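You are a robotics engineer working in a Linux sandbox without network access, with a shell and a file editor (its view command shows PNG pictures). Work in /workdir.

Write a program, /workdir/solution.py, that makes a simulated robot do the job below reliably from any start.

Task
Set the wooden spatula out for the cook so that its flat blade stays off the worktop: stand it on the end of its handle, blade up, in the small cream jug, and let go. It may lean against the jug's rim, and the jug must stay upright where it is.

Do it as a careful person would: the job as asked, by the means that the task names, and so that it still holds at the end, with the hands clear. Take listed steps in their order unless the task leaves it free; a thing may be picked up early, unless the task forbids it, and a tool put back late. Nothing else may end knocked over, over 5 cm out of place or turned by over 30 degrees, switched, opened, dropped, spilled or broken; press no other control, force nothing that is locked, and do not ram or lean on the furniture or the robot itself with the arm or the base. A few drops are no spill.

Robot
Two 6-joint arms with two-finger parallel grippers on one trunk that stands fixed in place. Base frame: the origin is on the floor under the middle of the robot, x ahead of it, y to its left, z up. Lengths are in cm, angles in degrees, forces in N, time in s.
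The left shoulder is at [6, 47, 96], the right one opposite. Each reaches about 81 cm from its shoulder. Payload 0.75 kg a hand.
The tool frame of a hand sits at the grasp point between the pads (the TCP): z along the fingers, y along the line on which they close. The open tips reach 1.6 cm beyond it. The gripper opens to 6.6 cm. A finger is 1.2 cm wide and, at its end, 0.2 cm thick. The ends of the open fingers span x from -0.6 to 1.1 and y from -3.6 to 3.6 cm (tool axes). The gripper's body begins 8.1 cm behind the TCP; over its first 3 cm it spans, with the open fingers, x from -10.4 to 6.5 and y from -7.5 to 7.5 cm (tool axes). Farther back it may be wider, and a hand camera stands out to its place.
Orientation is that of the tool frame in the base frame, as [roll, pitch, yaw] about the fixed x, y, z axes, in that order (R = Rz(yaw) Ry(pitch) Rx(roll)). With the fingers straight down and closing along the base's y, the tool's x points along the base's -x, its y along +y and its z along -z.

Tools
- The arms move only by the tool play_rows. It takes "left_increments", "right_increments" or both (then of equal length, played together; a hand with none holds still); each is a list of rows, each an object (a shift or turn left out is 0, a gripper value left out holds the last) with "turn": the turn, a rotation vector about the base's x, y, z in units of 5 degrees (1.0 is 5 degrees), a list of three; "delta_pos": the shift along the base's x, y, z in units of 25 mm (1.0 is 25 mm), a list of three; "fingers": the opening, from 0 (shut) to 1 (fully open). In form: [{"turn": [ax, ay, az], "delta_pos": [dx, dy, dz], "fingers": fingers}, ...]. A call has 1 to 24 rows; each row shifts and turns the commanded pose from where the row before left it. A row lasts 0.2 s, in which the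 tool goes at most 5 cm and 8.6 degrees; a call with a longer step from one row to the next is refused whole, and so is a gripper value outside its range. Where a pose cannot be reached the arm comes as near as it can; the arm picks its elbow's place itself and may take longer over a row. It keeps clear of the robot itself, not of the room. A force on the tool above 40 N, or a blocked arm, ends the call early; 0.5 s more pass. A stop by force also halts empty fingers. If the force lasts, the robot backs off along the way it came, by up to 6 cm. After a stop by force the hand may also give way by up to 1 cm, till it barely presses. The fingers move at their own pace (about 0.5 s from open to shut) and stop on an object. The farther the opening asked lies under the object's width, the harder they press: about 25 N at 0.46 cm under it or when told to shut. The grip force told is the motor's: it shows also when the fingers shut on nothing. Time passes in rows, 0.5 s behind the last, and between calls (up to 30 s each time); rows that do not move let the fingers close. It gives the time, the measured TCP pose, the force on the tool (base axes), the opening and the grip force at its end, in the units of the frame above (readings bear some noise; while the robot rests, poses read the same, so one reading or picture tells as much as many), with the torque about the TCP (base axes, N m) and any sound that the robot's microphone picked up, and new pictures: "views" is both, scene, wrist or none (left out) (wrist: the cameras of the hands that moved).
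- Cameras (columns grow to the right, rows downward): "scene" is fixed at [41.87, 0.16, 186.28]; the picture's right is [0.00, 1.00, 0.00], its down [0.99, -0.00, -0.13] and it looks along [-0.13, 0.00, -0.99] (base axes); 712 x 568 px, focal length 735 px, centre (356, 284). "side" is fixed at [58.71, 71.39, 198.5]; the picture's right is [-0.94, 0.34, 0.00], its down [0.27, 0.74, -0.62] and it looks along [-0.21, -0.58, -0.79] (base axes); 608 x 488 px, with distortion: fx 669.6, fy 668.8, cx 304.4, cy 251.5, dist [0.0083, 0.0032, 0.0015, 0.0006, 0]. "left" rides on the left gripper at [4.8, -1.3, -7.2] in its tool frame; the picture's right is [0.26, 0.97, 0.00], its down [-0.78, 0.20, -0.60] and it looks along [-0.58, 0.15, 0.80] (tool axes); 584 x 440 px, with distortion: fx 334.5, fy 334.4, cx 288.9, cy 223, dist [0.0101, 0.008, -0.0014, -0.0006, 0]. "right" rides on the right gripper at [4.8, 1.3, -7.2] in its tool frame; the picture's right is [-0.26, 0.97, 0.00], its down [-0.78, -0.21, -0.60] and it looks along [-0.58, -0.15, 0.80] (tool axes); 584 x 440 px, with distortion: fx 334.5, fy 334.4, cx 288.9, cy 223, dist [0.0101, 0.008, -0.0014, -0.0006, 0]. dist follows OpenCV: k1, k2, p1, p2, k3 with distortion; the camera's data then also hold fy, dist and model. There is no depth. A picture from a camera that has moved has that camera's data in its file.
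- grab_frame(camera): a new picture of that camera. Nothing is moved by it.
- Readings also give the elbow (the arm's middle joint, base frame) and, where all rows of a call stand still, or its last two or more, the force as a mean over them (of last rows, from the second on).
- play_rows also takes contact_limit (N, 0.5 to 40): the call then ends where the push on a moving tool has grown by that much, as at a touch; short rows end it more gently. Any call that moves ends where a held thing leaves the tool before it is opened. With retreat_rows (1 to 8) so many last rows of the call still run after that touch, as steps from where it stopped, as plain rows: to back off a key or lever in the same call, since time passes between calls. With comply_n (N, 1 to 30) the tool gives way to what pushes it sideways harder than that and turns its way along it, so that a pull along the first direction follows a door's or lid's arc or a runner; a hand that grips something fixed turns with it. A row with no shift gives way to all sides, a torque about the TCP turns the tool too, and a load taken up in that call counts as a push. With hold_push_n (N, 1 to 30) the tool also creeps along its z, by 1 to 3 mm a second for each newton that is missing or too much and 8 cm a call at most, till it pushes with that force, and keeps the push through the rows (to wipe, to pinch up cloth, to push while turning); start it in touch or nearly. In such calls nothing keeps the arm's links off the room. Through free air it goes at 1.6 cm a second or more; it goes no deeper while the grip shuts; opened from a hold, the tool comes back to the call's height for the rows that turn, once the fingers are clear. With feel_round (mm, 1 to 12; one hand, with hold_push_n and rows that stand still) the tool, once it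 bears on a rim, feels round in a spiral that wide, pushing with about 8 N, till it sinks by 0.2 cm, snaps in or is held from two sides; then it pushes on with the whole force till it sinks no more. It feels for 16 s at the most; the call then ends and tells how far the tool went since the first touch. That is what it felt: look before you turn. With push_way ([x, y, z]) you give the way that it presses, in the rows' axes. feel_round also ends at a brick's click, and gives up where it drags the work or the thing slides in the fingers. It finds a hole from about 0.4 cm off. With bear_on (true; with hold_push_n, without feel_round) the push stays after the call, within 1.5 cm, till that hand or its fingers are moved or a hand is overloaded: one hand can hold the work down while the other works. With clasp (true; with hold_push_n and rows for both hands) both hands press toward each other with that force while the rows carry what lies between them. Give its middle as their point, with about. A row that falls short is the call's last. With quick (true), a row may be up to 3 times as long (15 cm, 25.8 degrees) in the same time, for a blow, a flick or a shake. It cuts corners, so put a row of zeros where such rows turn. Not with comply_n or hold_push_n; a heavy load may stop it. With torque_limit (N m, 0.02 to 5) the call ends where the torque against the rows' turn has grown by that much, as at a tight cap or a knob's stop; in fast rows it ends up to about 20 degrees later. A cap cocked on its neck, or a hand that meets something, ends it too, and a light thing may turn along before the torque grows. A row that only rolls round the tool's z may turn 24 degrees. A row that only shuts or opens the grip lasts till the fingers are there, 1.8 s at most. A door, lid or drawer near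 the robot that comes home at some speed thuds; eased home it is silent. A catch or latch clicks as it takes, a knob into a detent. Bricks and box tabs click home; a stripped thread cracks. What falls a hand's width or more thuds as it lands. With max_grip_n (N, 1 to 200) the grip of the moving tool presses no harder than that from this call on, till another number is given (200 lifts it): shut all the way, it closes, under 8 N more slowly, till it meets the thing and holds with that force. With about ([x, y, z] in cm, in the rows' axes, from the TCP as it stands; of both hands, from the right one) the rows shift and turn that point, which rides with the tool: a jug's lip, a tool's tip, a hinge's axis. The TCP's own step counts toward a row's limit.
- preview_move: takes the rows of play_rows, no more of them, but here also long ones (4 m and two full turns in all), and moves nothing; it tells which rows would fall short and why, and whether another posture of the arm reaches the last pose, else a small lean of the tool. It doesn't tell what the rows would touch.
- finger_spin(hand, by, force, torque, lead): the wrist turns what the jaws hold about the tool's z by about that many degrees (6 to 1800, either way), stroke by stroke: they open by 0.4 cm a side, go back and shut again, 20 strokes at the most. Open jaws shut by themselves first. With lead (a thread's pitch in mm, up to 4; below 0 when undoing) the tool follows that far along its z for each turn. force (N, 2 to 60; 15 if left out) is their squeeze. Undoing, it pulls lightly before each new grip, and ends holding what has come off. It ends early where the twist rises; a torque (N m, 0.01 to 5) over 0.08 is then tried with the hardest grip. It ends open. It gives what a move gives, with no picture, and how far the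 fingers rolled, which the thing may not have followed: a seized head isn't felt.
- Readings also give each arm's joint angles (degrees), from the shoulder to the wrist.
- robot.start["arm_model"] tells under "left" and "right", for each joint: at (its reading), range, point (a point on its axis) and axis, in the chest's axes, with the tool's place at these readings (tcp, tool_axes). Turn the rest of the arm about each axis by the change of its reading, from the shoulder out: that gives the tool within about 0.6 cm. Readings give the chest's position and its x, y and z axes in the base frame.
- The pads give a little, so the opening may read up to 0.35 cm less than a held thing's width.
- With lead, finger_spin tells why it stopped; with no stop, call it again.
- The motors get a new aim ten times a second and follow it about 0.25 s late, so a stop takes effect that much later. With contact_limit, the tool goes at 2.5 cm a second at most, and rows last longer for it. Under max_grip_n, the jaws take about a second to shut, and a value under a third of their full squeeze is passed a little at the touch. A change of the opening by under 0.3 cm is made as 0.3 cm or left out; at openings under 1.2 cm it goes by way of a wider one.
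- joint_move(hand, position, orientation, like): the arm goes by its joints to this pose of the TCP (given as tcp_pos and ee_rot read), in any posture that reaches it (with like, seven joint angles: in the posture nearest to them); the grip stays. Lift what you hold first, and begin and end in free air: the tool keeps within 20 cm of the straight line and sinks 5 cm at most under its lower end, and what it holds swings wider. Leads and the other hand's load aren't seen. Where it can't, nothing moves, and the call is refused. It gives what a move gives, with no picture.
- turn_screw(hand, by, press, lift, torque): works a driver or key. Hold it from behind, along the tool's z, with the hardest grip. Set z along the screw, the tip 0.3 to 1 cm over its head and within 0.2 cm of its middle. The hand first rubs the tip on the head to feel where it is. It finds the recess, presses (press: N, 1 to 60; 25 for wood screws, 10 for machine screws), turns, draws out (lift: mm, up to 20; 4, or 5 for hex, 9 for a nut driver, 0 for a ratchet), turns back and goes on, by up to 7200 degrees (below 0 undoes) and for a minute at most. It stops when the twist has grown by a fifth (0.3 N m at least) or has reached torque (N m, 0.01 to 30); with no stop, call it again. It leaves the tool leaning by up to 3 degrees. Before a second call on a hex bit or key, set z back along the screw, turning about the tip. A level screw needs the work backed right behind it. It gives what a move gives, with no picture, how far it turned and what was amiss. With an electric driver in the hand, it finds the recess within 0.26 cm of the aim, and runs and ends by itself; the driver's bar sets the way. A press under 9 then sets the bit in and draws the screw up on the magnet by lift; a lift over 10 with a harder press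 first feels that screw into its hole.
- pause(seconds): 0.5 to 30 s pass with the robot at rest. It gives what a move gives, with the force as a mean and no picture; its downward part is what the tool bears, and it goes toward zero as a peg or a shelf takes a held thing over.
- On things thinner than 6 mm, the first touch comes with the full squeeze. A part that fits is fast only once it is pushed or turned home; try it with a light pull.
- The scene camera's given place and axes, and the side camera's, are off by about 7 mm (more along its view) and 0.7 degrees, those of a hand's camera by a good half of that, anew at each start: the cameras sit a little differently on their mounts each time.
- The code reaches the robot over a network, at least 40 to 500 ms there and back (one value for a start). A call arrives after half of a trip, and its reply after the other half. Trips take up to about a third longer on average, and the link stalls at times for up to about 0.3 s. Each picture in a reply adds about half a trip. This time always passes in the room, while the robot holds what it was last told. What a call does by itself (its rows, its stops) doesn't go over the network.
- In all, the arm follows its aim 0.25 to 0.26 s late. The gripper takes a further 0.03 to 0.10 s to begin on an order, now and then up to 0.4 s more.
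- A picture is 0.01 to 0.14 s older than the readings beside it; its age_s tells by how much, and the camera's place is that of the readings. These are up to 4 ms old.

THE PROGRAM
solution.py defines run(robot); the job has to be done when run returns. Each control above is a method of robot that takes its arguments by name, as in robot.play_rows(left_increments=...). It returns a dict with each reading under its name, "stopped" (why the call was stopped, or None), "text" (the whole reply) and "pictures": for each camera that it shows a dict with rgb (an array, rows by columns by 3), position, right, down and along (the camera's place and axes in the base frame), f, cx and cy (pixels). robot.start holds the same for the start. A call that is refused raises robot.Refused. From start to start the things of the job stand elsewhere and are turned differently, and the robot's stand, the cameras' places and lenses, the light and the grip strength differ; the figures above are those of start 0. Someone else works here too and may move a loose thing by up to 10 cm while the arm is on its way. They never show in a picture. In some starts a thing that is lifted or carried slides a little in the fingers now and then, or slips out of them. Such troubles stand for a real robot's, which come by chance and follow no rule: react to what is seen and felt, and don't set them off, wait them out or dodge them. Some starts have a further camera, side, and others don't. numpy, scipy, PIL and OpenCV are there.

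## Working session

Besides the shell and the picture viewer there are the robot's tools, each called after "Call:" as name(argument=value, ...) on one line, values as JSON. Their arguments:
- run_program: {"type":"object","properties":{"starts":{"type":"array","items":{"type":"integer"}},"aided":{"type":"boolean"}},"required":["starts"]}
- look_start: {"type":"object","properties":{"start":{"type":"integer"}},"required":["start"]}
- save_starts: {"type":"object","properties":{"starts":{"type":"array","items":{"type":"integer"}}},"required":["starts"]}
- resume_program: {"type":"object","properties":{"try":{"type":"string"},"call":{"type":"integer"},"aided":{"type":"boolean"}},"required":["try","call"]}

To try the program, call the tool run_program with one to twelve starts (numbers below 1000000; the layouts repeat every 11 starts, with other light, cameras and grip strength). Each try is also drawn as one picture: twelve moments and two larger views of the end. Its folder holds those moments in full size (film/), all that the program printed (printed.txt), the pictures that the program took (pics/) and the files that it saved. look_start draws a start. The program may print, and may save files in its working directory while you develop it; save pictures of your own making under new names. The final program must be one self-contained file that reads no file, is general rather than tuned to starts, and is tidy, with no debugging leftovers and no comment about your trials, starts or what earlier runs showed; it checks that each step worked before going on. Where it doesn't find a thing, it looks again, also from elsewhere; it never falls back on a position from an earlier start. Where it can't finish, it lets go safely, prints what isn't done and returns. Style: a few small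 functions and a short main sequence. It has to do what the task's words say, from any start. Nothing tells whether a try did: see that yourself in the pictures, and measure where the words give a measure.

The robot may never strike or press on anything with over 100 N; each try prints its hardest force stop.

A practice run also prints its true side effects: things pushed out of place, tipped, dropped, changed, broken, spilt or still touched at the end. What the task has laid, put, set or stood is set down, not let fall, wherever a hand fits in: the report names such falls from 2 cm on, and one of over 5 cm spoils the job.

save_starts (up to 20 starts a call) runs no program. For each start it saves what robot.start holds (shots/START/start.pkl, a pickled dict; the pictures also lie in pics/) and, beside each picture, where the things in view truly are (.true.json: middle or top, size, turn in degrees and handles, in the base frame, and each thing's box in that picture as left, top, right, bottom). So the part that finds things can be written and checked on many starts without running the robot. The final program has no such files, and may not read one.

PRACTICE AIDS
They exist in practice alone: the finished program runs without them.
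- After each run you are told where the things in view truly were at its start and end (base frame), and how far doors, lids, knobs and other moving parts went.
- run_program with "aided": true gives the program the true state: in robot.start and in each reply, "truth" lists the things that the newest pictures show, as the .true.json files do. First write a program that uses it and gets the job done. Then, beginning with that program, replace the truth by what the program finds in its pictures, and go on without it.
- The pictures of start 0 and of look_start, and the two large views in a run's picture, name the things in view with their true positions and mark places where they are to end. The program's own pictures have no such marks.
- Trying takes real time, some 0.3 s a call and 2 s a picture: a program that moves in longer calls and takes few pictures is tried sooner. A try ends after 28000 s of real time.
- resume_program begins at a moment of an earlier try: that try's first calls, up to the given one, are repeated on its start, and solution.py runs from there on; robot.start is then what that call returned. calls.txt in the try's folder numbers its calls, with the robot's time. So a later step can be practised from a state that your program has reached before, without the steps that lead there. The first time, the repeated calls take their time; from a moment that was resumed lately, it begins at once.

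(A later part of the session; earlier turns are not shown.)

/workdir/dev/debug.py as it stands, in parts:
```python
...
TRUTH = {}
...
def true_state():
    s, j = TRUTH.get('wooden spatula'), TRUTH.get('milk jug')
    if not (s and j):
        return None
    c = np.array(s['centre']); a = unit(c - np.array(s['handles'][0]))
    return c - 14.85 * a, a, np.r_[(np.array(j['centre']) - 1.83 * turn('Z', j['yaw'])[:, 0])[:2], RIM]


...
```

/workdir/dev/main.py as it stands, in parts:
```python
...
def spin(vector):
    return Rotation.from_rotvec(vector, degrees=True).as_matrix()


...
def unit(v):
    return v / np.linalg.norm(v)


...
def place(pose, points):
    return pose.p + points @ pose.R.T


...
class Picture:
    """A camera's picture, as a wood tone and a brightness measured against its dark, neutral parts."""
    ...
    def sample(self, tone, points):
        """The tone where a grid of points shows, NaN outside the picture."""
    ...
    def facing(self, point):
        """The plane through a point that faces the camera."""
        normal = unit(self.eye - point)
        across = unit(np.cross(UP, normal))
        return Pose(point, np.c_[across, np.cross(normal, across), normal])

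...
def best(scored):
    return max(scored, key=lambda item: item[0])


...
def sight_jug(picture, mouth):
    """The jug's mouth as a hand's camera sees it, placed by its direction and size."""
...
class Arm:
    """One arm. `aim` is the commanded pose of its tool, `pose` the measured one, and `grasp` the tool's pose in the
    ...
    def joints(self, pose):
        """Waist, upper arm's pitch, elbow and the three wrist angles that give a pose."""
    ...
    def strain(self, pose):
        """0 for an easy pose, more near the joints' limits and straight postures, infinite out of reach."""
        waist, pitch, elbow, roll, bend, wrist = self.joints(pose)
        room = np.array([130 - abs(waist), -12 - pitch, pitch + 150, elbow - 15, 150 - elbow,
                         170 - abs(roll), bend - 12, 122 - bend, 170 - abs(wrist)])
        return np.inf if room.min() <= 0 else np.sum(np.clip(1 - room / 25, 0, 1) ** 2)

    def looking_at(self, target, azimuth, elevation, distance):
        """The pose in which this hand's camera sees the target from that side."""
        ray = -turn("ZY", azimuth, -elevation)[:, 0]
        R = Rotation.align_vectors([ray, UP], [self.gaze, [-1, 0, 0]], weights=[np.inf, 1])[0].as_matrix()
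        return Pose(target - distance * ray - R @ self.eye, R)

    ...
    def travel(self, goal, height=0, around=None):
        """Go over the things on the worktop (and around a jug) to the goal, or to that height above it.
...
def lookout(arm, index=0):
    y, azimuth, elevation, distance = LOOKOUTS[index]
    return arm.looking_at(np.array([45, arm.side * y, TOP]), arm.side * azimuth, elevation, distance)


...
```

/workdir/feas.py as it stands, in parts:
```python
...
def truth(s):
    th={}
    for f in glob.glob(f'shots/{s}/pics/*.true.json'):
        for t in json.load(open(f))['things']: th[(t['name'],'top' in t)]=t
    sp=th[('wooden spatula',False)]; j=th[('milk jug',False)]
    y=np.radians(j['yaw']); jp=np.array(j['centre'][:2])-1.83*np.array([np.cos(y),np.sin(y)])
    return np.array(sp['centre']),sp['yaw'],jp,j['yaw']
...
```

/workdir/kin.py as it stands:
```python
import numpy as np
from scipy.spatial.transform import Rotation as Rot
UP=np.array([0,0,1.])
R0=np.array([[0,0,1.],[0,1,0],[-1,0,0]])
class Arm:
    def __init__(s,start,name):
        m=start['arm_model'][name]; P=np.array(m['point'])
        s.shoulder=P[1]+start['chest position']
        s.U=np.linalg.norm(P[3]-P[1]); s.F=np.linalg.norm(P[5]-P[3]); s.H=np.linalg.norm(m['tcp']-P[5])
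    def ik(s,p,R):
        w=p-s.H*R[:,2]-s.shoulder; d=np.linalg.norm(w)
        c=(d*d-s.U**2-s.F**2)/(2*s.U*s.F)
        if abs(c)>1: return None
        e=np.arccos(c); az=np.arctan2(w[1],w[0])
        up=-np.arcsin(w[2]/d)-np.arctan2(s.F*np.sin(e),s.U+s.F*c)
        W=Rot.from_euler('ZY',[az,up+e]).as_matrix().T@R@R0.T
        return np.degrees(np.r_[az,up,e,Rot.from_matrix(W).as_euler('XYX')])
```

View /workdir/v/a.png

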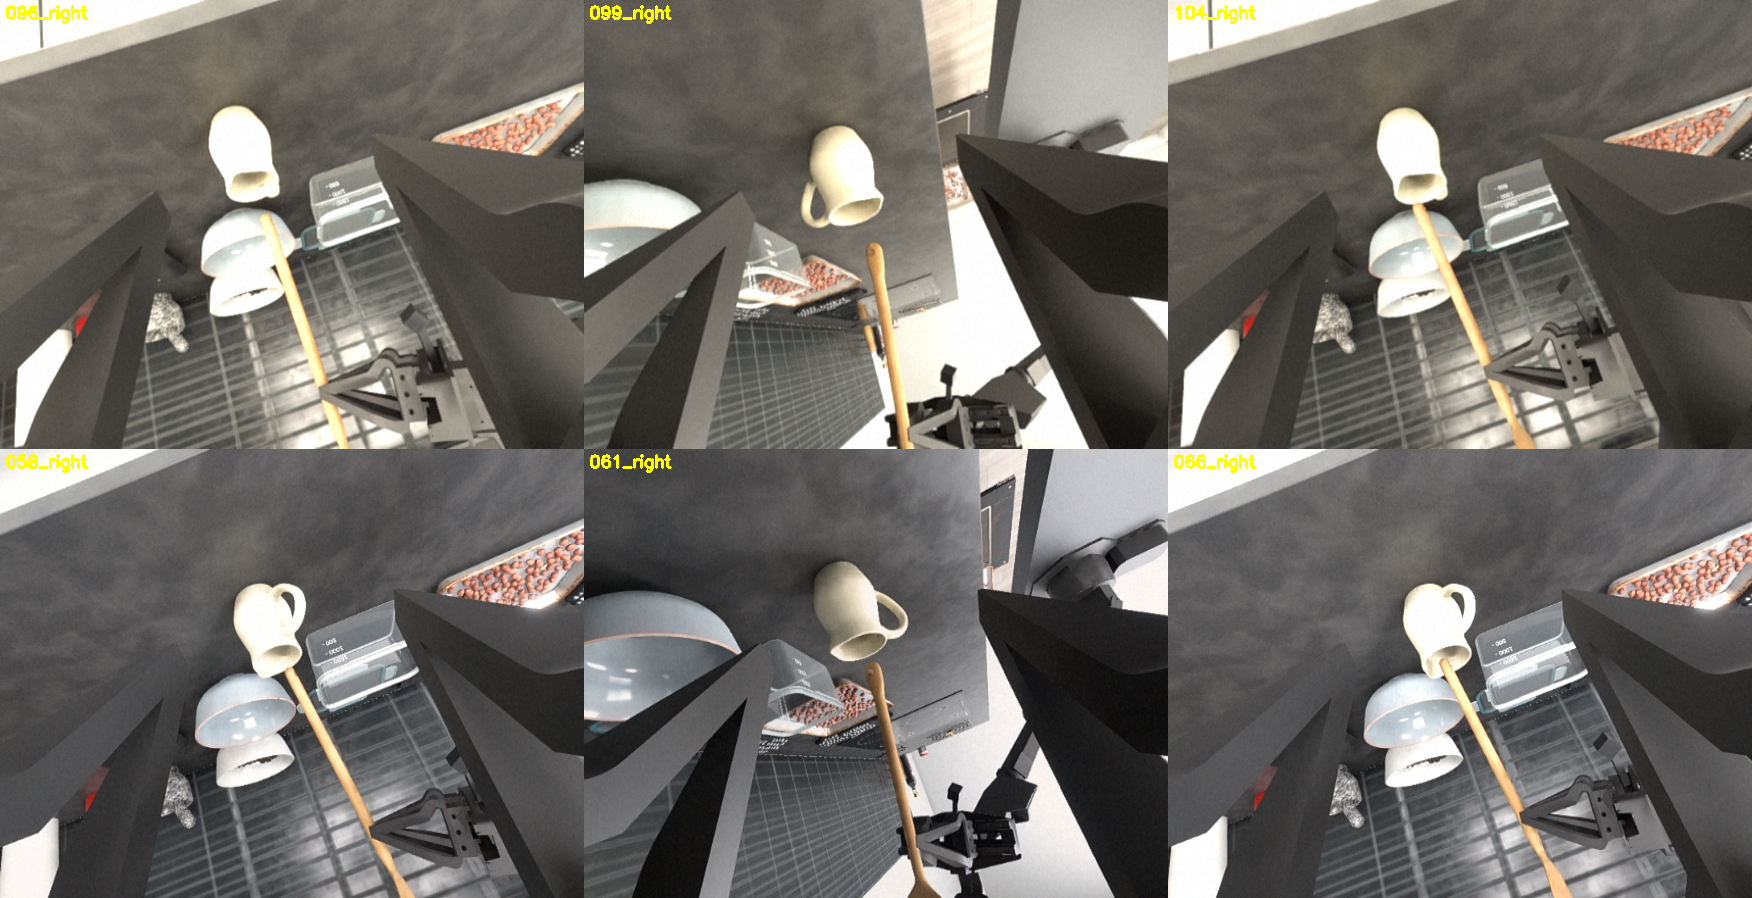

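```bash
cd /workdir; cat > solution.py <<'E'
def run(robot):
    for k in range(14):
        r=robot.play_rows(left_increments=[{'delta_pos':[0,0,0.4]}])
        t=[(t['centre'],t['yaw'],t['tilt']) for t in r.get('truth',[]) if 'spatula' in t['name']]
        print(r['t'],r['left_tcp_pos'],r['left_ee_rot'],r['left_finger_gap'],r['left_finger_force'],t,r['stopped'])
E
```

```text
(no output)
```

Call:
resume_program(try="005_start3", call=21, aided=true)

```text
start 3: the program ran to its end; ended at 64 s after 14 calls; force stops 0; side effects: none; picture: runs/006_start3/film.png
truly, at the start (base frame, cm): wooden spatula middle [45.4, 16.2, 92.9], turned -166.0 degrees; milk jug top [45.0, -3.0, 93.1], turned 21.0 degrees; milk jug middle [46.7, -2.3, 97.3], turned 21.0 degrees
truly, at the end (base frame, cm): wooden spatula middle [45.3, 16.3, 92.9], turned -167.0 degrees; milk jug top [45.0, -3.0, 93.1], turned 21.0 degrees; milk jug middle [46.7, -2.3, 97.3], turned 21.0 degrees; clear clip box middle [69.0, 14.9, 96.9], turned -90.0 degrees; grey-blue bowl middle [70.0, -8.1, 96.5], turned -90.0 degrees; front lid clip middle [82.5, 12.9, 92.9], turned to 0.0 degrees (shut 0.0, open 90.0)
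truly, parts that move: kitchen scale tare button slides from 0 (shut) to 2 (open) mm: -0 at the start, -0 to -0 on the way, -0 at the end; front lid clip turns from 0 (shut) to 90 (open) degrees: 0 at the start, 0 to 0 on the way, 0 at the end
50.5 [42.02, 15.23, 94.26] [-178.2, -8.7, 11.9] 0.97 33.2 [([45.3, 16.4, 93.2], -167.0, 4)] None
51.5 [42.1, 15.23, 95.03] [-177.9, -8.5, 11.8] 1.08 0.5 [([45.4, 16.4, 93.7], -167.0, 8)] None
52.7 [42.1, 15.22, 95.19] [-177.8, -8.5, 11.8] 0.0 24.6 [([45.3, 16.3, 92.9], -167.0, 0)] stopped in row 1 (left hand): the held thing left the tool; the commanded pose is now the measured one
53.7 [41.99, 15.32, 95.53] [-177.3, -8.2, 11.9] 0.0 24.9 [([45.3, 16.3, 92.9], -167.0, 0)] None
54.7 [42.0, 15.33, 96.24] [-176.9, -8.1, 11.8] 0.0 24.7 [([45.3, 16.3, 92.9], -167.0, 0)] None
55.7 [42.02, 15.31, 97.07] [-176.8, -7.9, 11.8] 0.0 24.4 [([45.3, 16.3, 92.9], -167.0, 0)] None
56.8 [42.07, 15.24, 97.97] [-176.7, -7.9, 11.8] 0.0 24.3 [([45.3, 16.3, 92.9], -167.0, 0)] None
57.8 [42.08, 15.24, 98.82] [-176.6, -7.8, 11.8] 0.0 25.2 [([45.3, 16.3, 92.9], -167.0, 0)] None
58.9 [42.17, 15.16, 99.96] [-176.7, -7.9, 11.8] 0.0 25.4 [([45.3, 16.3, 92.9], -167.0, 0)] None
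59.9 [42.18, 15.14, 101.06] [-176.8, -8.0, 11.8] 0.0 25.0 [([45.3, 16.3, 92.9], -167.0, 0)] None
60.9 [42.19, 15.09, 102.2] [-177.0, -8.1, 11.8] 0.0 24.6 [([45.3, 16.3, 92.9], -167.0, 0)] None
61.9 [42.18, 15.12, 103.22] [-177.0, -8.1, 11.7] 0.0 24.9 [([45.3, 16.3, 92.9], -167.0, 0)] None
63.1 [42.24, 15.12, 104.58] [-177.4, -8.4, 11.7] 0.0 24.6 [([45.3, 16.3, 92.9], -167.0, 0)] None
64.1 [42.21, 15.19, 105.95] [-177.8, -8.6, 11.9] 0.0 24.6 [([45.3, 16.3, 92.9], -167.0, 0)] None
```

```bash
cd /workdir; cat dev/main.py dev/debug.py > solution.py; cat > dev/thandle.py <<'E'
import sys,pickle,time,glob; sys.path[:0]=['/workdir']
from solution import *
import solution
class Rb:
    def __init__(s,r): s.r=r
    def grab_frame(s,camera): return s.r
def cases(pattern,tags):
    for f in sorted(glob.glob(f'runs/{pattern}/log.pkl')):
        L=pickle.load(open(f,'rb'))
        for i,(tag,r) in enumerate(L):
            for t in r.get('truth',[]):
                if 'centre' in t: TRUTH[t['name']]=t
            if isinstance(tag,list) and set(tags)&set(tag):
                yield f.split('/')[1],i,Picture(Rb(r),list(r['pictures'])[0]),true_state()
if __name__=='__main__':
  ims=[]
  for run_,i,pic,(tip,a,m) in cases('005_start[13]',['sight']):
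    if pic.eye[0]>25: continue
    plane=pic.facing(tip)
    u,v=np.meshgrid(np.arange(-8,8,.1),np.arange(22,-10,-.1))
    w=pic.sample(pic.wood,place(plane,np.dstack([u,v,0*u])))
    ims.append(np.clip(np.nan_to_num(w)*400+80,0,255))
  cv2.imwrite('v/a.png',np.hstack(ims).astype(np.uint8))
E
python3 dev/thandle.py
```

```text
(no output)
```

View /workdir/v/a.png

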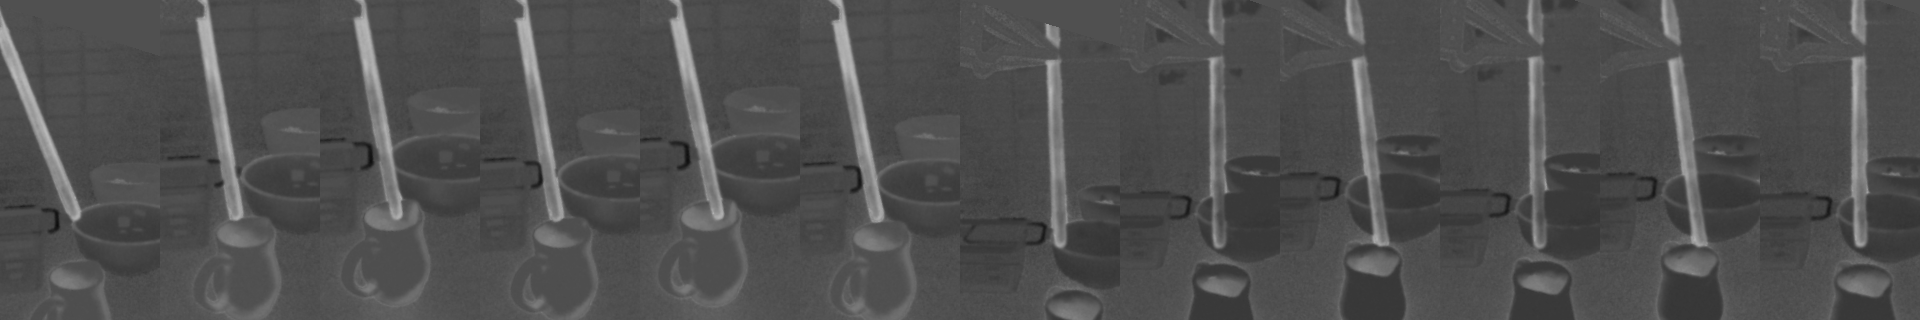

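```bash
cd /workdir; cat > dev/th2.py <<'E'
from thandle import *
import solution
solution.debug=lambda *a:None
def find_bar(picture, foot, axis, reach, length, swing):
    """A bar of wood that ends near `foot` and runs along about `axis`. Gives its length in sight, its end and axis."""
    plane, cell = picture.facing(foot), 0.1
    normal = plane.R[:, 2]
    u, v = np.meshgrid(np.arange(-reach[0] - 2, reach[0] + 2, cell), np.arange(length, -reach[1], -cell))
    bars = []
    for angle in np.arange(-swing, swing + 0.1, 1.0):
        along = spin(angle * normal) @ axis
        points = foot + u[..., None] * unit(np.cross(along, normal)) + v[..., None] * along
        tone = cv2.blur(np.nan_to_num(picture.sample(picture.wood, points)), (7, 1))
        ridge = tone[:, 15:-15] - np.maximum(tone[:, :-30], tone[:, 30:])
        run = np.cumsum(np.tanh(ridge / 0.1) - 0.4, axis=0) * cell
        row, column = np.unravel_index(run.argmax(), run.shape)
        bars.append((run.max(), points[row, column + 15], along))
    return best(bars)
if __name__=='__main__':
  rng=np.random.default_rng(0)
  for run_,i,pic,(tip,a,m) in cases('005*',['sight']):
    t=time.time()
    guess=tip+rng.normal(0,1.5,3); ax=unit(a+rng.normal(0,0.1,3))
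    fit,end,axis=find_bar(pic,guess,ax,(8,12),13,24)
    t=time.time()-t
    j=sight_jug(pic,m+rng.normal(0,1,3)); ray=unit(end-pic.eye); P=np.eye(3)-np.outer(ray,ray)
    # scale to the jug's depth
    e2=pic.eye+ray*(ray@(j+tip-m-pic.eye))
    print(run_,i,pic.eye[0]<25,round(fit,1),'err',e2-j-(tip-m),'axis',np.degrees(unit(np.cross(ray,axis))@a).round(1),round(t,1))
E
cd dev; cd ..; PYTHONPATH=dev python3 dev/th2.py
```

```text
Traceback (most recent call last):
  File "/workdir/dev/th2.py", line 1, in <module>
    from thandle import *
  File "/workdir/dev/thandle.py", line 2, in <module>
    from solution import *
  File "/workdir/solution.py", line 10, in <module>
    import cv2
ModuleNotFoundError: No module named 'cv2'
```

```bash
cd /workdir; echo $PYTHONPATH; python3 dev/th2.py
```

```text
005_start0 25 False 7.7 err [-0.55 -0.02 -0.61] axis -0.6 0.7
005_start0 27 True 7.9 err [-0.16 -0.34 -0.34] axis -4.1 0.4
005_start0 29 True 8.8 err [-0.35 -0.59 -0.51] axis -1.3 0.3
005_start0 31 False 7.1 err [-0.28 -0.18 -0.72] axis 1.4 0.3
005_start1 40 False 6.7 err [ 0.06 -0.24 -0.88] axis 2.7 0.8
005_start1 42 True 9.0 err [-0.09 -0.12 -0.21] axis 3.8 0.3
005_start1 44 True 6.9 err [-0.18 -0.04 -0.33] axis 2.5 0.3
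005_start1 46 False 7.5 err [-0.22 -0.2  -0.57] axis 0.9 0.3
005_start1 48 False 8.7 err [-0.39 -0.09 -0.3 ] axis 0.1 0.3
005_start1 50 True 5.0 err [-0.17 -0.03 -0.28] axis 1.8 0.3
005_start1 52 True 6.6 err [-0.28 -0.18 -0.51] axis 2.8 0.3
005_start1 54 False 8.5 err [-0.23 -0.17 -0.5 ] axis 1.3 0.3
005_start1 56 False 6.6 err [-0.1  -0.09 -0.25] axis 1.4 0.4
005_start1 58 True 7.8 err [-0.18 -0.25 -0.28] axis 3.4 0.3
005_start1 60 True 6.1 err [-0.29 -0.3  -0.52] axis 3.3 0.3
005_start1 62 False 9.2 err [-0.18 -0.19 -0.54] axis 1.4 0.3
005_start2 39 False 6.8 err [-0.55 -0.13 -0.5 ] axis 0.7 0.4
005_start2 41 True 5.9 err [-0.19 -0.08 -0.53] axis -2.7 0.3
005_start2 43 True 8.5 err [-0.31 -0.03 -0.66] axis -2.2 0.3
005_start2 45 False 8.8 err [-0.49 -0.11 -0.37] axis 0.8 0.4
005_start3 71 False 7.4 err [ 0.62 -0.23 -0.52] axis -3.0 0.7
005_start3 73 True 6.4 err [-0.07  0.43 -0.15] axis 0.6 0.4
005_start3 75 True 5.1 err [-0.13  0.72 -0.26] axis 0.2 0.4
005_start3 77 False 7.6 err [ 0.38 -0.29 -0.67] axis -2.3 0.4
005_start3 79 False 6.4 err [ 0.37 -0.33 -0.7 ] axis -3.0 0.5
005_start3 81 True 8.8 err [-0.03  0.37 -0.1 ] axis 1.6 0.4
005_start3 83 True 4.4 err [-0.17  0.59 -0.33] axis 0.5 0.4
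005_start3 85 False 6.5 err [ 0.25 -0.23 -0.52] axis -3.7 0.4
005_start3 87 False 7.4 err [ 0.1  -0.27 -0.63] axis -3.4 0.4
005_start3 89 True 7.7 err [-0.06  0.42 -0.15] axis 0.5 0.4
005_start3 91 True 8.8 err [-0.06  0.37 -0.14] axis 1.3 0.5
005_start3 93 False 6.5 err [ 0.15 -0.23 -0.61] axis -5.7 0.4
```

```bash
cd /workdir; cat dev/main.py > solution.py; cat >> solution.py <<'E'

def debug_move(*a): pass
def run(robot):
    import pickle
    out=[]
    for name in ('left','right'):
        arm=Arm(robot,name)
        arm.travel(lookout(arm))
        for el in (0,-15):
            p=arm.looking_at(np.array([65,arm.side*5,125-el]),arm.side*150,el,45)
            print(arm.strain(p),arm.joints(p).round(),p.p)
            if np.isfinite(arm.strain(p)):
                arm.travel(p); out.append(robot.grab_frame(camera=name)['pictures'][name])
        arm.travel(lookout(arm))
    pickle.dump(out,open('up.pkl','wb'))
E
```

```text
(no output)
```

Call:
run_program(starts=[1,4], aided=true)

```text
start 1: the program ran to its end; ended at 24 s after 12 calls; force stops 0; side effects: none; picture: runs/007_start1/film.png
truly, at the start (base frame, cm): wooden spatula middle [47.5, 19.1, 92.9], turned 99.0 degrees; milk jug top [50.8, -6.3, 93.1], turned 137.0 degrees; milk jug middle [49.5, -5.1, 97.3], turned 137.0 degrees
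truly, at the end (base frame, cm): wooden spatula middle [47.5, 19.1, 92.9], turned 99.0 degrees; milk jug top [50.8, -6.3, 93.1], turned 137.0 degrees; kitchen scale tare button middle [63.9, -45.4, 94.2], slid to -0.0 (shut 0.0, open 0.2); milk jug middle [49.5, -5.1, 97.3], turned 137.0 degrees
truly, parts that move: kitchen scale tare button slides from 0 (shut) to 2 (open) mm: -0 at the start, -0 to -0 on the way, -0 at the end
0.0 [ -39. -105.   85.   -4.   55.   -3.] [ 33.44749222  23.07756174 124.75344616]
0.0 [ -40. -106.   83.   -2.   43.   -2.] [ 34.57582626  22.42611778 130.3501375 ]
0.0 [  39. -105.   85.    4.   55.    3.] [ 33.54791968 -23.07033856 124.69357973]
0.0 [  40. -106.   83.    2.   43.    2.] [ 34.68699935 -22.4126906  130.31575592]

start 4: the program ran to its end; ended at 23 s after 12 calls; force stops 0; side effects: none; picture: runs/007_start4/film.png
truly, at the start (base frame, cm): wooden spatula middle [38.6, 20.9, 92.9], turned -99.0 degrees; milk jug top [48.6, -15.1, 93.1], turned 123.0 degrees; milk jug middle [47.6, -13.6, 97.3], turned 123.0 degrees; clear clip box middle [64.0, 2.3, 96.9], turned -90.0 degrees; grey-blue bowl middle [65.0, -20.7, 96.5], turned -90.0 degrees
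truly, at the end (base frame, cm): wooden spatula middle [38.6, 20.9, 92.9], turned -99.0 degrees; milk jug top [48.6, -15.1, 93.1], turned 123.0 degrees; milk jug middle [47.6, -13.6, 97.3], turned 123.0 degrees; kitchen scale tare button middle [58.9, -50.2, 94.2], slid to -0.0 (shut 0.0, open 0.2); grey-blue bowl middle [65.0, -20.7, 96.5], turned -90.0 degrees; kitchen scale middle [67.5, -44.7, 93.2], turned -90.0 degrees
truly, parts that move: kitchen scale tare button slides from 0 (shut) to 2 (open) mm: -0 at the start, -0 to -0 on the way, -0 at the end
0.0 [ -39. -105.   84.   -4.   56.   -3.] [ 33.53629164  23.19775195 124.85687673]
0.0 [ -39. -107.   83.   -3.   43.   -1.] [ 34.64094638  22.55997923 130.45439385]
0.0 [  39. -105.   85.    4.   55.    3.] [ 33.51173612 -23.02805954 124.73511125]
0.0 [  40. -106.   83.    2.   43.    2.] [ 34.64180765 -22.37561244 130.35323327]
```

```bash
cd /workdir; python3 - <<'E'
import pickle,cv2,numpy as np
ims=[]
for s in (1,4):
    P=pickle.load(open(f'runs/007_start{s}/up.pkl','rb'))
    for c in (P[1],P[3]):
        im=np.ascontiguousarray(c['rgb'][...,::-1])
        def pr(p):
            v=(np.array(p)-c['position'])@np.array([c['right'],c['down'],c['along']]).T
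            return (int(c['cx']+c['f']*v[0]/v[2]),int(c['cy']+c['f']*v[1]/v[2]))
        for (x,z,col) in((57,147,(0,0,255)),(91,147,(0,255,0))):
            x-=5*(s==4)
            for y in range(-30,31,10): cv2.circle(im,pr([x,y,z]),2,col,-1)
        ims.append(im[::-1,::-1])
cv2.imwrite('v/a.png',np.vstack([np.hstack(ims[:2]),np.hstack(ims[2:])]))
E
```

```text
(no output)
```

View /workdir/v/a.png

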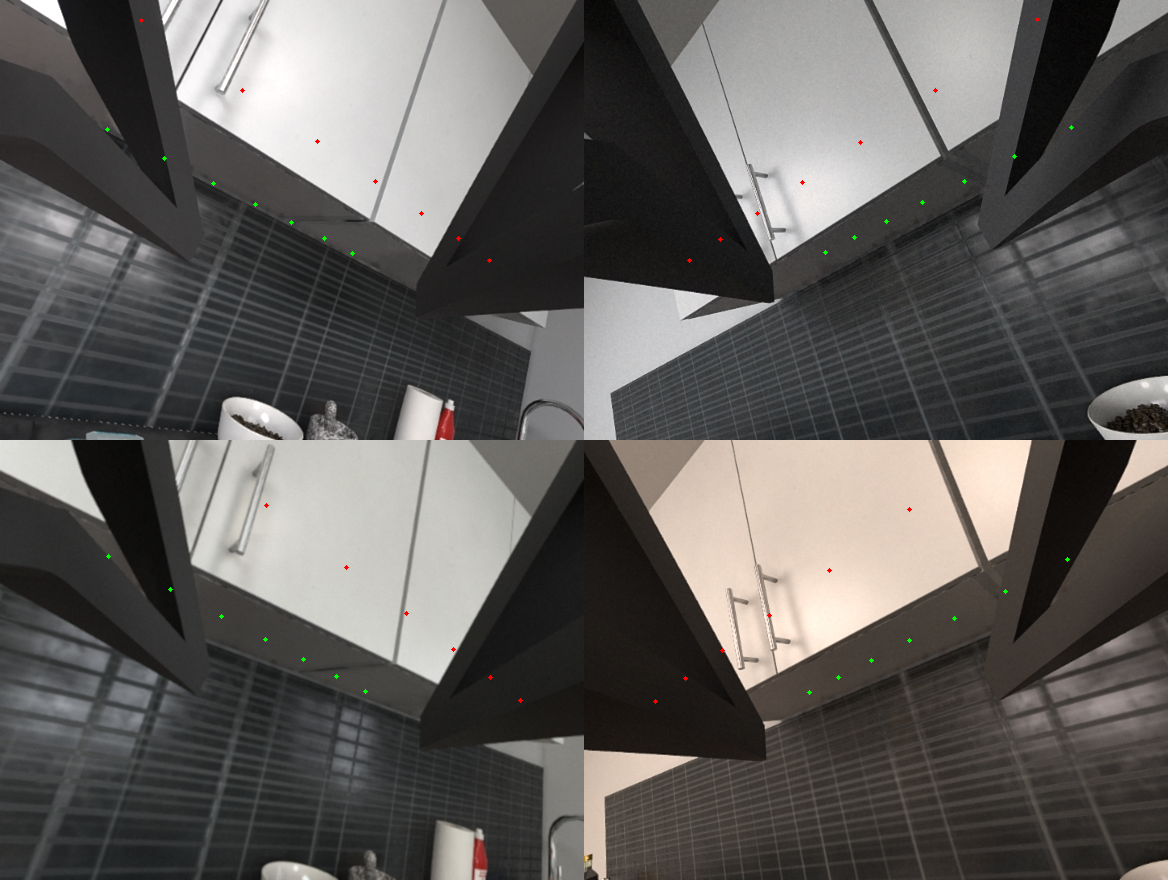

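```bash
cd /workdir; python3 - <<'E'
import pickle,cv2,numpy as np
def ray(c,x,y):
    u,v=583-x,439-y
    d=np.array(c['along'])+np.array(c['right'])*(u-c['cx'])/c['f']+np.array(c['down'])*(v-c['cy'])/c['f']
    return d/np.linalg.norm(d)
for s,pairs in ((1,[((373,220),(361,157)),((178,97),(191,262)),((221,90),(187,238))]),(4,[((396,222),(399,131)),((186,130),(193,236)),((238,110),(188,208))])):
    P=pickle.load(open(f'runs/007_start{s}/up.pkl','rb'))
    for a,b in pairs:
        A=[];B=[]
        for c,p in((P[1],a),(P[3],b)):
            d=ray(c,*p);M=np.eye(3)-np.outer(d,d);A.append(M);B.append(M@c['position'])
        x,res,*_=np.linalg.lstsq(np.vstack(A),np.concatenate(B),rcond=None);print(s,x.round(1),np.sqrt(res).round(1))
E
python3 - <<'E'
import sys; sys.path.insert(0,'/workdir')
from feas import truth
import os; os.chdir('/workdir')
for s in range(11): print(s,truth(s))
E
```

```text
1 [ 70.5 -14.1 146.9] [1.9]
1 [ 68.5  23.8 145.6] [3.4]
1 [ 66.   20.1 148.6] [2.7]
4 [ 70.4 -20.2 148. ] [2.9]
4 [ 70.   20.9 146.5] [1.7]
4 [ 66.6  16.7 150.7] [1.1]
0 (array([44.4, 17.8, 92.9]), -143.0, array([ 36.90331057, -12.16523286]), -57.0)
1 (array([47.5, 19.1, 92.9]), 99.0, array([50.83837727, -6.348057  ]), 137.0)
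2 (array([45.8, 24.6, 92.9]), 51.0, array([38.95567194, -3.67178819]), 66.0)
3 (array([45.4, 16.2, 92.9]), -166.0, array([44.99154782, -2.95581335]), 21.0)
4 (array([38.6, 20.9, 92.9]), -99.0, array([ 48.59668943, -15.13476714]), 123.0)
5 (array([47.2, 27.3, 92.9]), -101.0, array([ 51.08309722, -12.21166043]), 167.0)
6 (array([39.9,  8.9, 92.9]), -102.0, array([ 36.75949501, -12.9769637 ]), -95.0)
7 (array([49.7, 18.5, 92.9]), 89.0, array([48.70441636, -3.7408911 ]), -106.0)
8 (array([43.2, 25.6, 92.9]), 115.0, array([47.0977808, -5.4447931]), 64.0)
9 (array([40.3, 13.4, 92.9]), -68.0, array([ 47.99668943, -10.86523286]), -123.0)
10 (array([52.2, 12.1, 92.9]), -94.0, array([ 40.44205968, -18.6266605 ]), 142.0)
```

```bash
cd /workdir; for s in 0 1 2; do echo == $s; grep '      t=\|TRUTH w' runs/005_start$s/printed.txt | tail -24 | cut -c1-150; done; echo; grep '      t=\|^h\|open\|back' runs/003_start4/printed.txt | tail -24 | cut -c1-180
```

```text
== 0
      t=80.1 l p=[ 39.86 -10.68 120.73] err=[ 0.5 -0.2 -1.2] gap=0.99 F=[12.7, -10.8, 5.7] q=[ 50  29  55  70  36 -64]  
   TRUTH wooden spatula [40.3, -11.1, 118.2] 11.0 90
      t=81.1 l p=[ 39.83 -10.79 119.74] err=[ 0.6 -0.5 -2. ] gap=0.99 F=[16.5, -17.4, 6.2] q=[ 50  29  56  71  35 -65]  
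   TRUTH wooden spatula [40.4, -11.1, 117.1] 11.0 90
      t=82.0 l p=[ 39.84 -10.81 118.68] err=[ 0.6 -0.5 -2.4] gap=0.99 F=[18.5, -18.5, 5.0] q=[ 50  29  58  73  35 -67]  
   TRUTH wooden spatula [40.4, -11.1, 115.5] 11.0 90
      t=83.2 l p=[ 39.86 -10.84 117.01] err=[ 0.6 -0.6 -2.4] gap=0.99 F=[17.7, -19.6, 2.8] q=[ 50  29  62  78  34 -73]  
   TRUTH wooden spatula [40.4, -11.1, 113.7] 12.0 90
      t=84.5 l p=[ 39.79 -10.78 115.11] err=[ 0.4 -0.6 -2.3] gap=0.99 F=[16.3, -18.4, 2.5] q=[ 50  28  65  83  34 -79]  
   TRUTH wooden spatula [40.4, -11.0, 112.0] 14.0 91
      t=85.7 l p=[ 39.7  -10.64 113.46] err=[ 0.4 -0.4 -1.9] gap=0.99 F=[14.8, -14.7, 2.2] q=[ 50  28  69  89  33 -86]  
   TRUTH wooden spatula [40.2, -10.9, 110.2] 15.0 91
      t=86.8 l p=[ 39.39 -10.54 111.58] err=[ 0.4 -0.2 -1.9] gap=0.99 F=[14.0, -13.5, 2.0] q=[ 50  28  72  95  33 -93]  
   TRUTH wooden spatula [40.0, -10.9, 109.8] 17.0 91
      t=87.8 l p=[ 39.2  -10.57 111.15] err=[ 0.4 -0.1 -1.4] gap=0.99 F=[11.1, -11.7, 1.6] q=[ 51  28  73  97  33 -96]  
   TRUTH wooden spatula [40.0, -10.9, 109.3] 19.0 91
      t=88.8 l p=[ 39.11 -10.51 110.62] err=[ 0.4 -0.  -1.1] gap=0.99 F=[9.5, -10.2, 2.0] q=[ 51  28  75  99  33 -99]  
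   TRUTH wooden spatula [40.0, -10.8, 108.9] 20.0 92
      t=89.8 l p=[ 39.1  -10.44 110.25] err=[ 0.4  0.1 -0.7] gap=0.99 F=[8.1, -7.1, 3.3] q=[  51   28   76  101   33 -101]  
   TRUTH wooden spatula [39.9, -10.9, 108.6] 21.0 92
      t=90.7 l p=[ 38.97 -10.45 109.93] err=[ 0.4  0.1 -0.5] gap=0.99 F=[6.3, -7.0, 2.7] q=[  51   28   76  103   33 -103]  
   TRUTH wooden spatula [40.8, -10.7, 106.6] 18.0 89
      t=94.1 l p=[ 38.8  -10.47 109.95] err=[ 0.2  0.1 -0.5] gap=6.61 F=[2.3, -1.6, 1.7] q=[  51   28   76  103   33 -103]  
      t=97.4 l p=[ 37.09   3.85 112.33] err=[ 0.4 -0.5 -1.1] gap=6.61 F=[11.8, -12.5, 1.0] q=[  39    6  105  103   46 -107]  
== 1
      t=154.2 l p=[ 52.81  -3.25 123.71] err=[ 0.2 -0.2 -1.5] gap=0.95 F=[-16.2, 10.0, -5.7] q=[ 37  44  19  49  51 -33]  
   TRUTH wooden spatula [52.8, -4.1, 119.5] 37.0 93
   TRUTH wooden spatula [52.8, -4.0, 119.8] 40.0 93
      t=160.9 r p=[ 44.98 -31.95 115.3 ] err=[-0.2 -0.3  0.6] gap=6.6 F=[-13.3, 0.6, -7.2] q=[  5  12  64  38 105 -69]  
      t=164.0 l p=[ 52.81  -3.14 124.35] err=[-0.5  0.4 -0.8] gap=0.95 F=[-14.1, 8.4, -4.7] q=[ 37  45  17  48  51 -32]  
   TRUTH wooden spatula [54.1, -5.0, 115.9] 32.0 92
      t=165.1 l p=[ 54.05  -4.12 120.31] err=[ 0.2 -0.3 -3.4] gap=0.95 F=[25.3, -17.3, 5.6] q=[ 37  46  22  51  48 -37]  
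      t=165.9 l p=[ 53.83  -3.95 120.13] err=[ 0.2 -0.4 -3.5] gap=0.95 F=[28.9, -20.4, 7.9] q=[ 37  44  27  53  47 -39]  
   TRUTH wooden spatula [54.0, -5.0, 115.0] 32.0 92
      t=166.8 l p=[ 53.87  -3.96 119.28] err=[ 0.2 -0.4 -3.6] gap=0.95 F=[30.5, -22.5, 8.5] q=[ 37  42  31  55  46 -42]  
   TRUTH wooden spatula [54.0, -5.0, 113.2] 33.0 92
      t=167.8 l p=[ 53.74  -3.9  117.34] err=[ 0.1 -0.4 -3.6] gap=0.95 F=[30.9, -21.3, 6.2] q=[ 37  39  40  60  43 -50]  
   TRUTH wooden spatula [54.1, -5.0, 111.4] 34.0 92
      t=168.8 l p=[ 53.84  -3.84 115.38] err=[ 0.2  0.  -3.6] gap=0.95 F=[29.1, -19.1, 4.9] q=[ 37  38  45  65  40 -56]  
   TRUTH wooden spatula [53.9, -5.6, 109.9] 35.0 92
      t=169.9 l p=[ 53.55  -4.41 113.87] err=[ 0.2  0.1 -3.6] gap=0.95 F=[28.1, -20.7, 3.7] q=[ 38  38  48  68  38 -59]  
   TRUTH wooden spatula [53.8, -5.8, 109.1] 35.0 92
      t=170.7 l p=[ 53.41  -4.63 112.96] err=[ 0.1  0.1 -3.6] gap=0.95 F=[26.8, -19.6, 2.8] q=[ 38  38  50  70  38 -62]  
   TRUTH wooden spatula [53.7, -5.8, 108.3] 36.0 92
      t=171.6 l p=[ 53.36  -4.64 112.19] err=[ 0.1  0.1 -3.6] gap=0.95 F=[27.1, -18.9, 2.3] q=[ 38  38  52  72  37 -64]  
   TRUTH wooden spatula [53.9, -3.6, 106.8] 50.0 105
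      t=174.6 l p=[ 53.3   -4.61 112.27] err=[-0.   0.2 -3.5] gap=6.6 F=[20.1, -15.5, 0.9] q=[ 38  38  52  71  37 -64]  
   TRUTH wooden spatula [53.1, -2.8, 106.6] 61.0 114
      t=178.0 l p=[ 48.97   9.64 116.72] err=[ 0.1  0.1 -2.1] gap=6.6 F=[17.9, -10.0, 1.9] q=[ 26  12  86  83  47 -80]  
== 2
      t=92.5 r p=[ 34.51 -28.11 118.13] err=[-0.2 -0.3 -0.2] gap=6.6 F=[-12.0, -4.3, -12.0] q=[ 17  -4  77  30 104 -56]  
      t=100.2 r p=[ 13.88  -3.07 118.05] err=[-0.1  0.  -0.2] gap=6.6 F=[0.5, -17.1, -13.3] q=[ 92  14  53 -28 101  80]  
   TRUTH wooden spatula [42.7, -4.4, 120.5] -19.0 80
      t=103.8 l p=[ 43.04  -4.27 124.15] err=[-0.1 -0.  -0.4] gap=0.96 F=[-14.3, 12.7, -9.1] q=[ 44  27  41  42  54 -32]  
      t=110.7 r p=[ 34.74 -27.84 118.47] err=[0.1 0.  0.2] gap=6.6 F=[2.2, 3.1, 5.8] q=[ 18  -4  75  30 104 -56]  
      t=114.0 l p=[ 43.29  -4.43 123.95] err=[ 0.   0.2 -0. ] gap=0.96 F=[2.0, -0.8, 7.0] q=[ 44  28  41  42  53 -33]  
   TRUTH wooden spatula [43.4, -5.4, 115.9] -22.0 78
      t=115.1 l p=[ 43.71  -5.32 119.49] err=[ 0.8 -0.6 -2.7] gap=0.96 F=[20.2, -18.8, 9.7] q=[ 45  28  49  44  49 -37]  
      t=116.0 l p=[ 43.57  -5.23 119.34] err=[ 0.8 -0.6 -2.9] gap=0.96 F=[22.4, -19.6, 10.0] q=[ 45  27  50  44  49 -37]  
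   TRUTH wooden spatula [43.2, -5.3, 114.9] -22.0 78
      t=116.8 l p=[ 43.56  -5.25 118.51] err=[ 0.8 -0.7 -2.9] gap=0.96 F=[20.8, -19.5, 8.5] q=[ 45  27  52  46  48 -39]  
   TRUTH wooden spatula [43.2, -5.2, 113.0] -21.0 78
      t=117.9 l p=[ 43.43  -5.13 116.57] err=[ 0.6 -0.6 -2.8] gap=0.96 F=[19.4, -18.7, 6.6] q=[ 45  26  58  49  44 -44]  
   TRUTH wooden spatula [43.0, -5.0, 111.1] -20.0 78
      t=118.9 l p=[ 43.17  -4.91 114.55] err=[ 0.5 -0.5 -2.8] gap=0.96 F=[18.3, -18.9, 5.1] q=[ 45  24  64  53  42 -49]  
   TRUTH wooden spatula [42.9, -4.9, 109.6] -20.0 79
      t=120.0 l p=[ 43.07  -4.82 113.06] err=[ 0.5 -0.4 -2.7] gap=0.96 F=[18.5, -17.0, 3.7] q=[ 45  24  67  56  40 -53]  
   TRUTH wooden spatula [42.7, -4.8, 108.8] -19.0 79
      t=120.8 l p=[ 42.87  -4.66 112.2 ] err=[ 0.5 -0.3 -2.7] gap=0.96 F=[17.9, -16.6, 2.5] q=[ 45  23  70  58  38 -56]  
   TRUTH wooden spatula [42.6, -4.9, 108.0] -19.0 79
      t=121.7 l p=[ 42.72  -4.74 111.45] err=[ 0.5 -0.4 -2.6] gap=0.96 F=[15.8, -15.2, 2.6] q=[ 45  23  71  60  38 -58]  
   TRUTH wooden spatula [42.7, -5.6, 106.7] -24.0 71
      t=125.0 l p=[ 42.69  -4.72 111.5 ] err=[ 0.4 -0.4 -2.5] gap=6.56 F=[13.8, -12.7, 2.5] q=[ 45  23  72  60  37 -58]  
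      t=128.2 l p=[ 39.79  10.02 115.65] err=[ 0.6 -0.3 -1.4] gap=6.56 F=[14.5, -10.4, 2.2] q=[ 32   0  97  68  48 -70]  

hover ([38.6, 20.9, 92.9], -99.0, 0) ([47.6, -13.6, 97.3], 123.0, 0)
h2.5 tip [ 48.31 -15.49 102.2 ] tip true-read [ 0.06 -2.21 -1.14] axis true-read deg [-4.4  0.5 -0.2] tilt 98 jug ([47.6, -13.6, 97.3], 0)
h1.5 tip [ 48.61 -14.89 103.5 ] tip true-read [ 0.29 -2.35 -1.01] axis true-read deg [-4.9  0.8 -0.3] tilt 97 jug ([47.6, -13.6, 97.3], 0)
h-2 tip [ 48.84 -15.18 100.42] tip true-read [ 0.17 -2.36 -1.05] axis true-read deg [-5.4  0.7 -0.4] tilt 98 jug ([47.6, -13.6, 97.3], 0)
h-6 tip [ 48.46 -15.75  97.65] tip true-read [-0.18 -2.38 -1.06] axis true-read deg [-4.7  1.  -0.4] tilt 99 jug ([47.6, -13.6, 97.3], 0)
h-8.5 tip [ 48.64 -16.18  96.14] tip true-read [-0.18 -2.37 -0.94] axis true-read deg [-5.4  0.7 -0.6] tilt 100 jug ([47.6, -13.6, 97.3], 0)
h-9.3 tip [ 48.48 -16.45  93.2 ] tip true-read [-0.59 -2.37 -0.92] axis true-read deg [-4.2  0.5 -0.4] tilt 100 jug ([47.6, -13.6, 97.3], 0)
open tip [ 49.36 -17.35  93.3 ] tip true-read [ 0.55 -3.23 -0.35] axis true-read deg [-8.4 15.6 -5.4] tilt 115 jug ([47.6, -13.6, 97.3], 0)
back tip [ 49.36 -17.35  93.3 ] tip true-read [  3.55 -14.57  -0.33] axis true-read deg [-10.2  16.6  -5.6] tilt 115 jug ([47.6, -13.6, 97.3], 0)
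```

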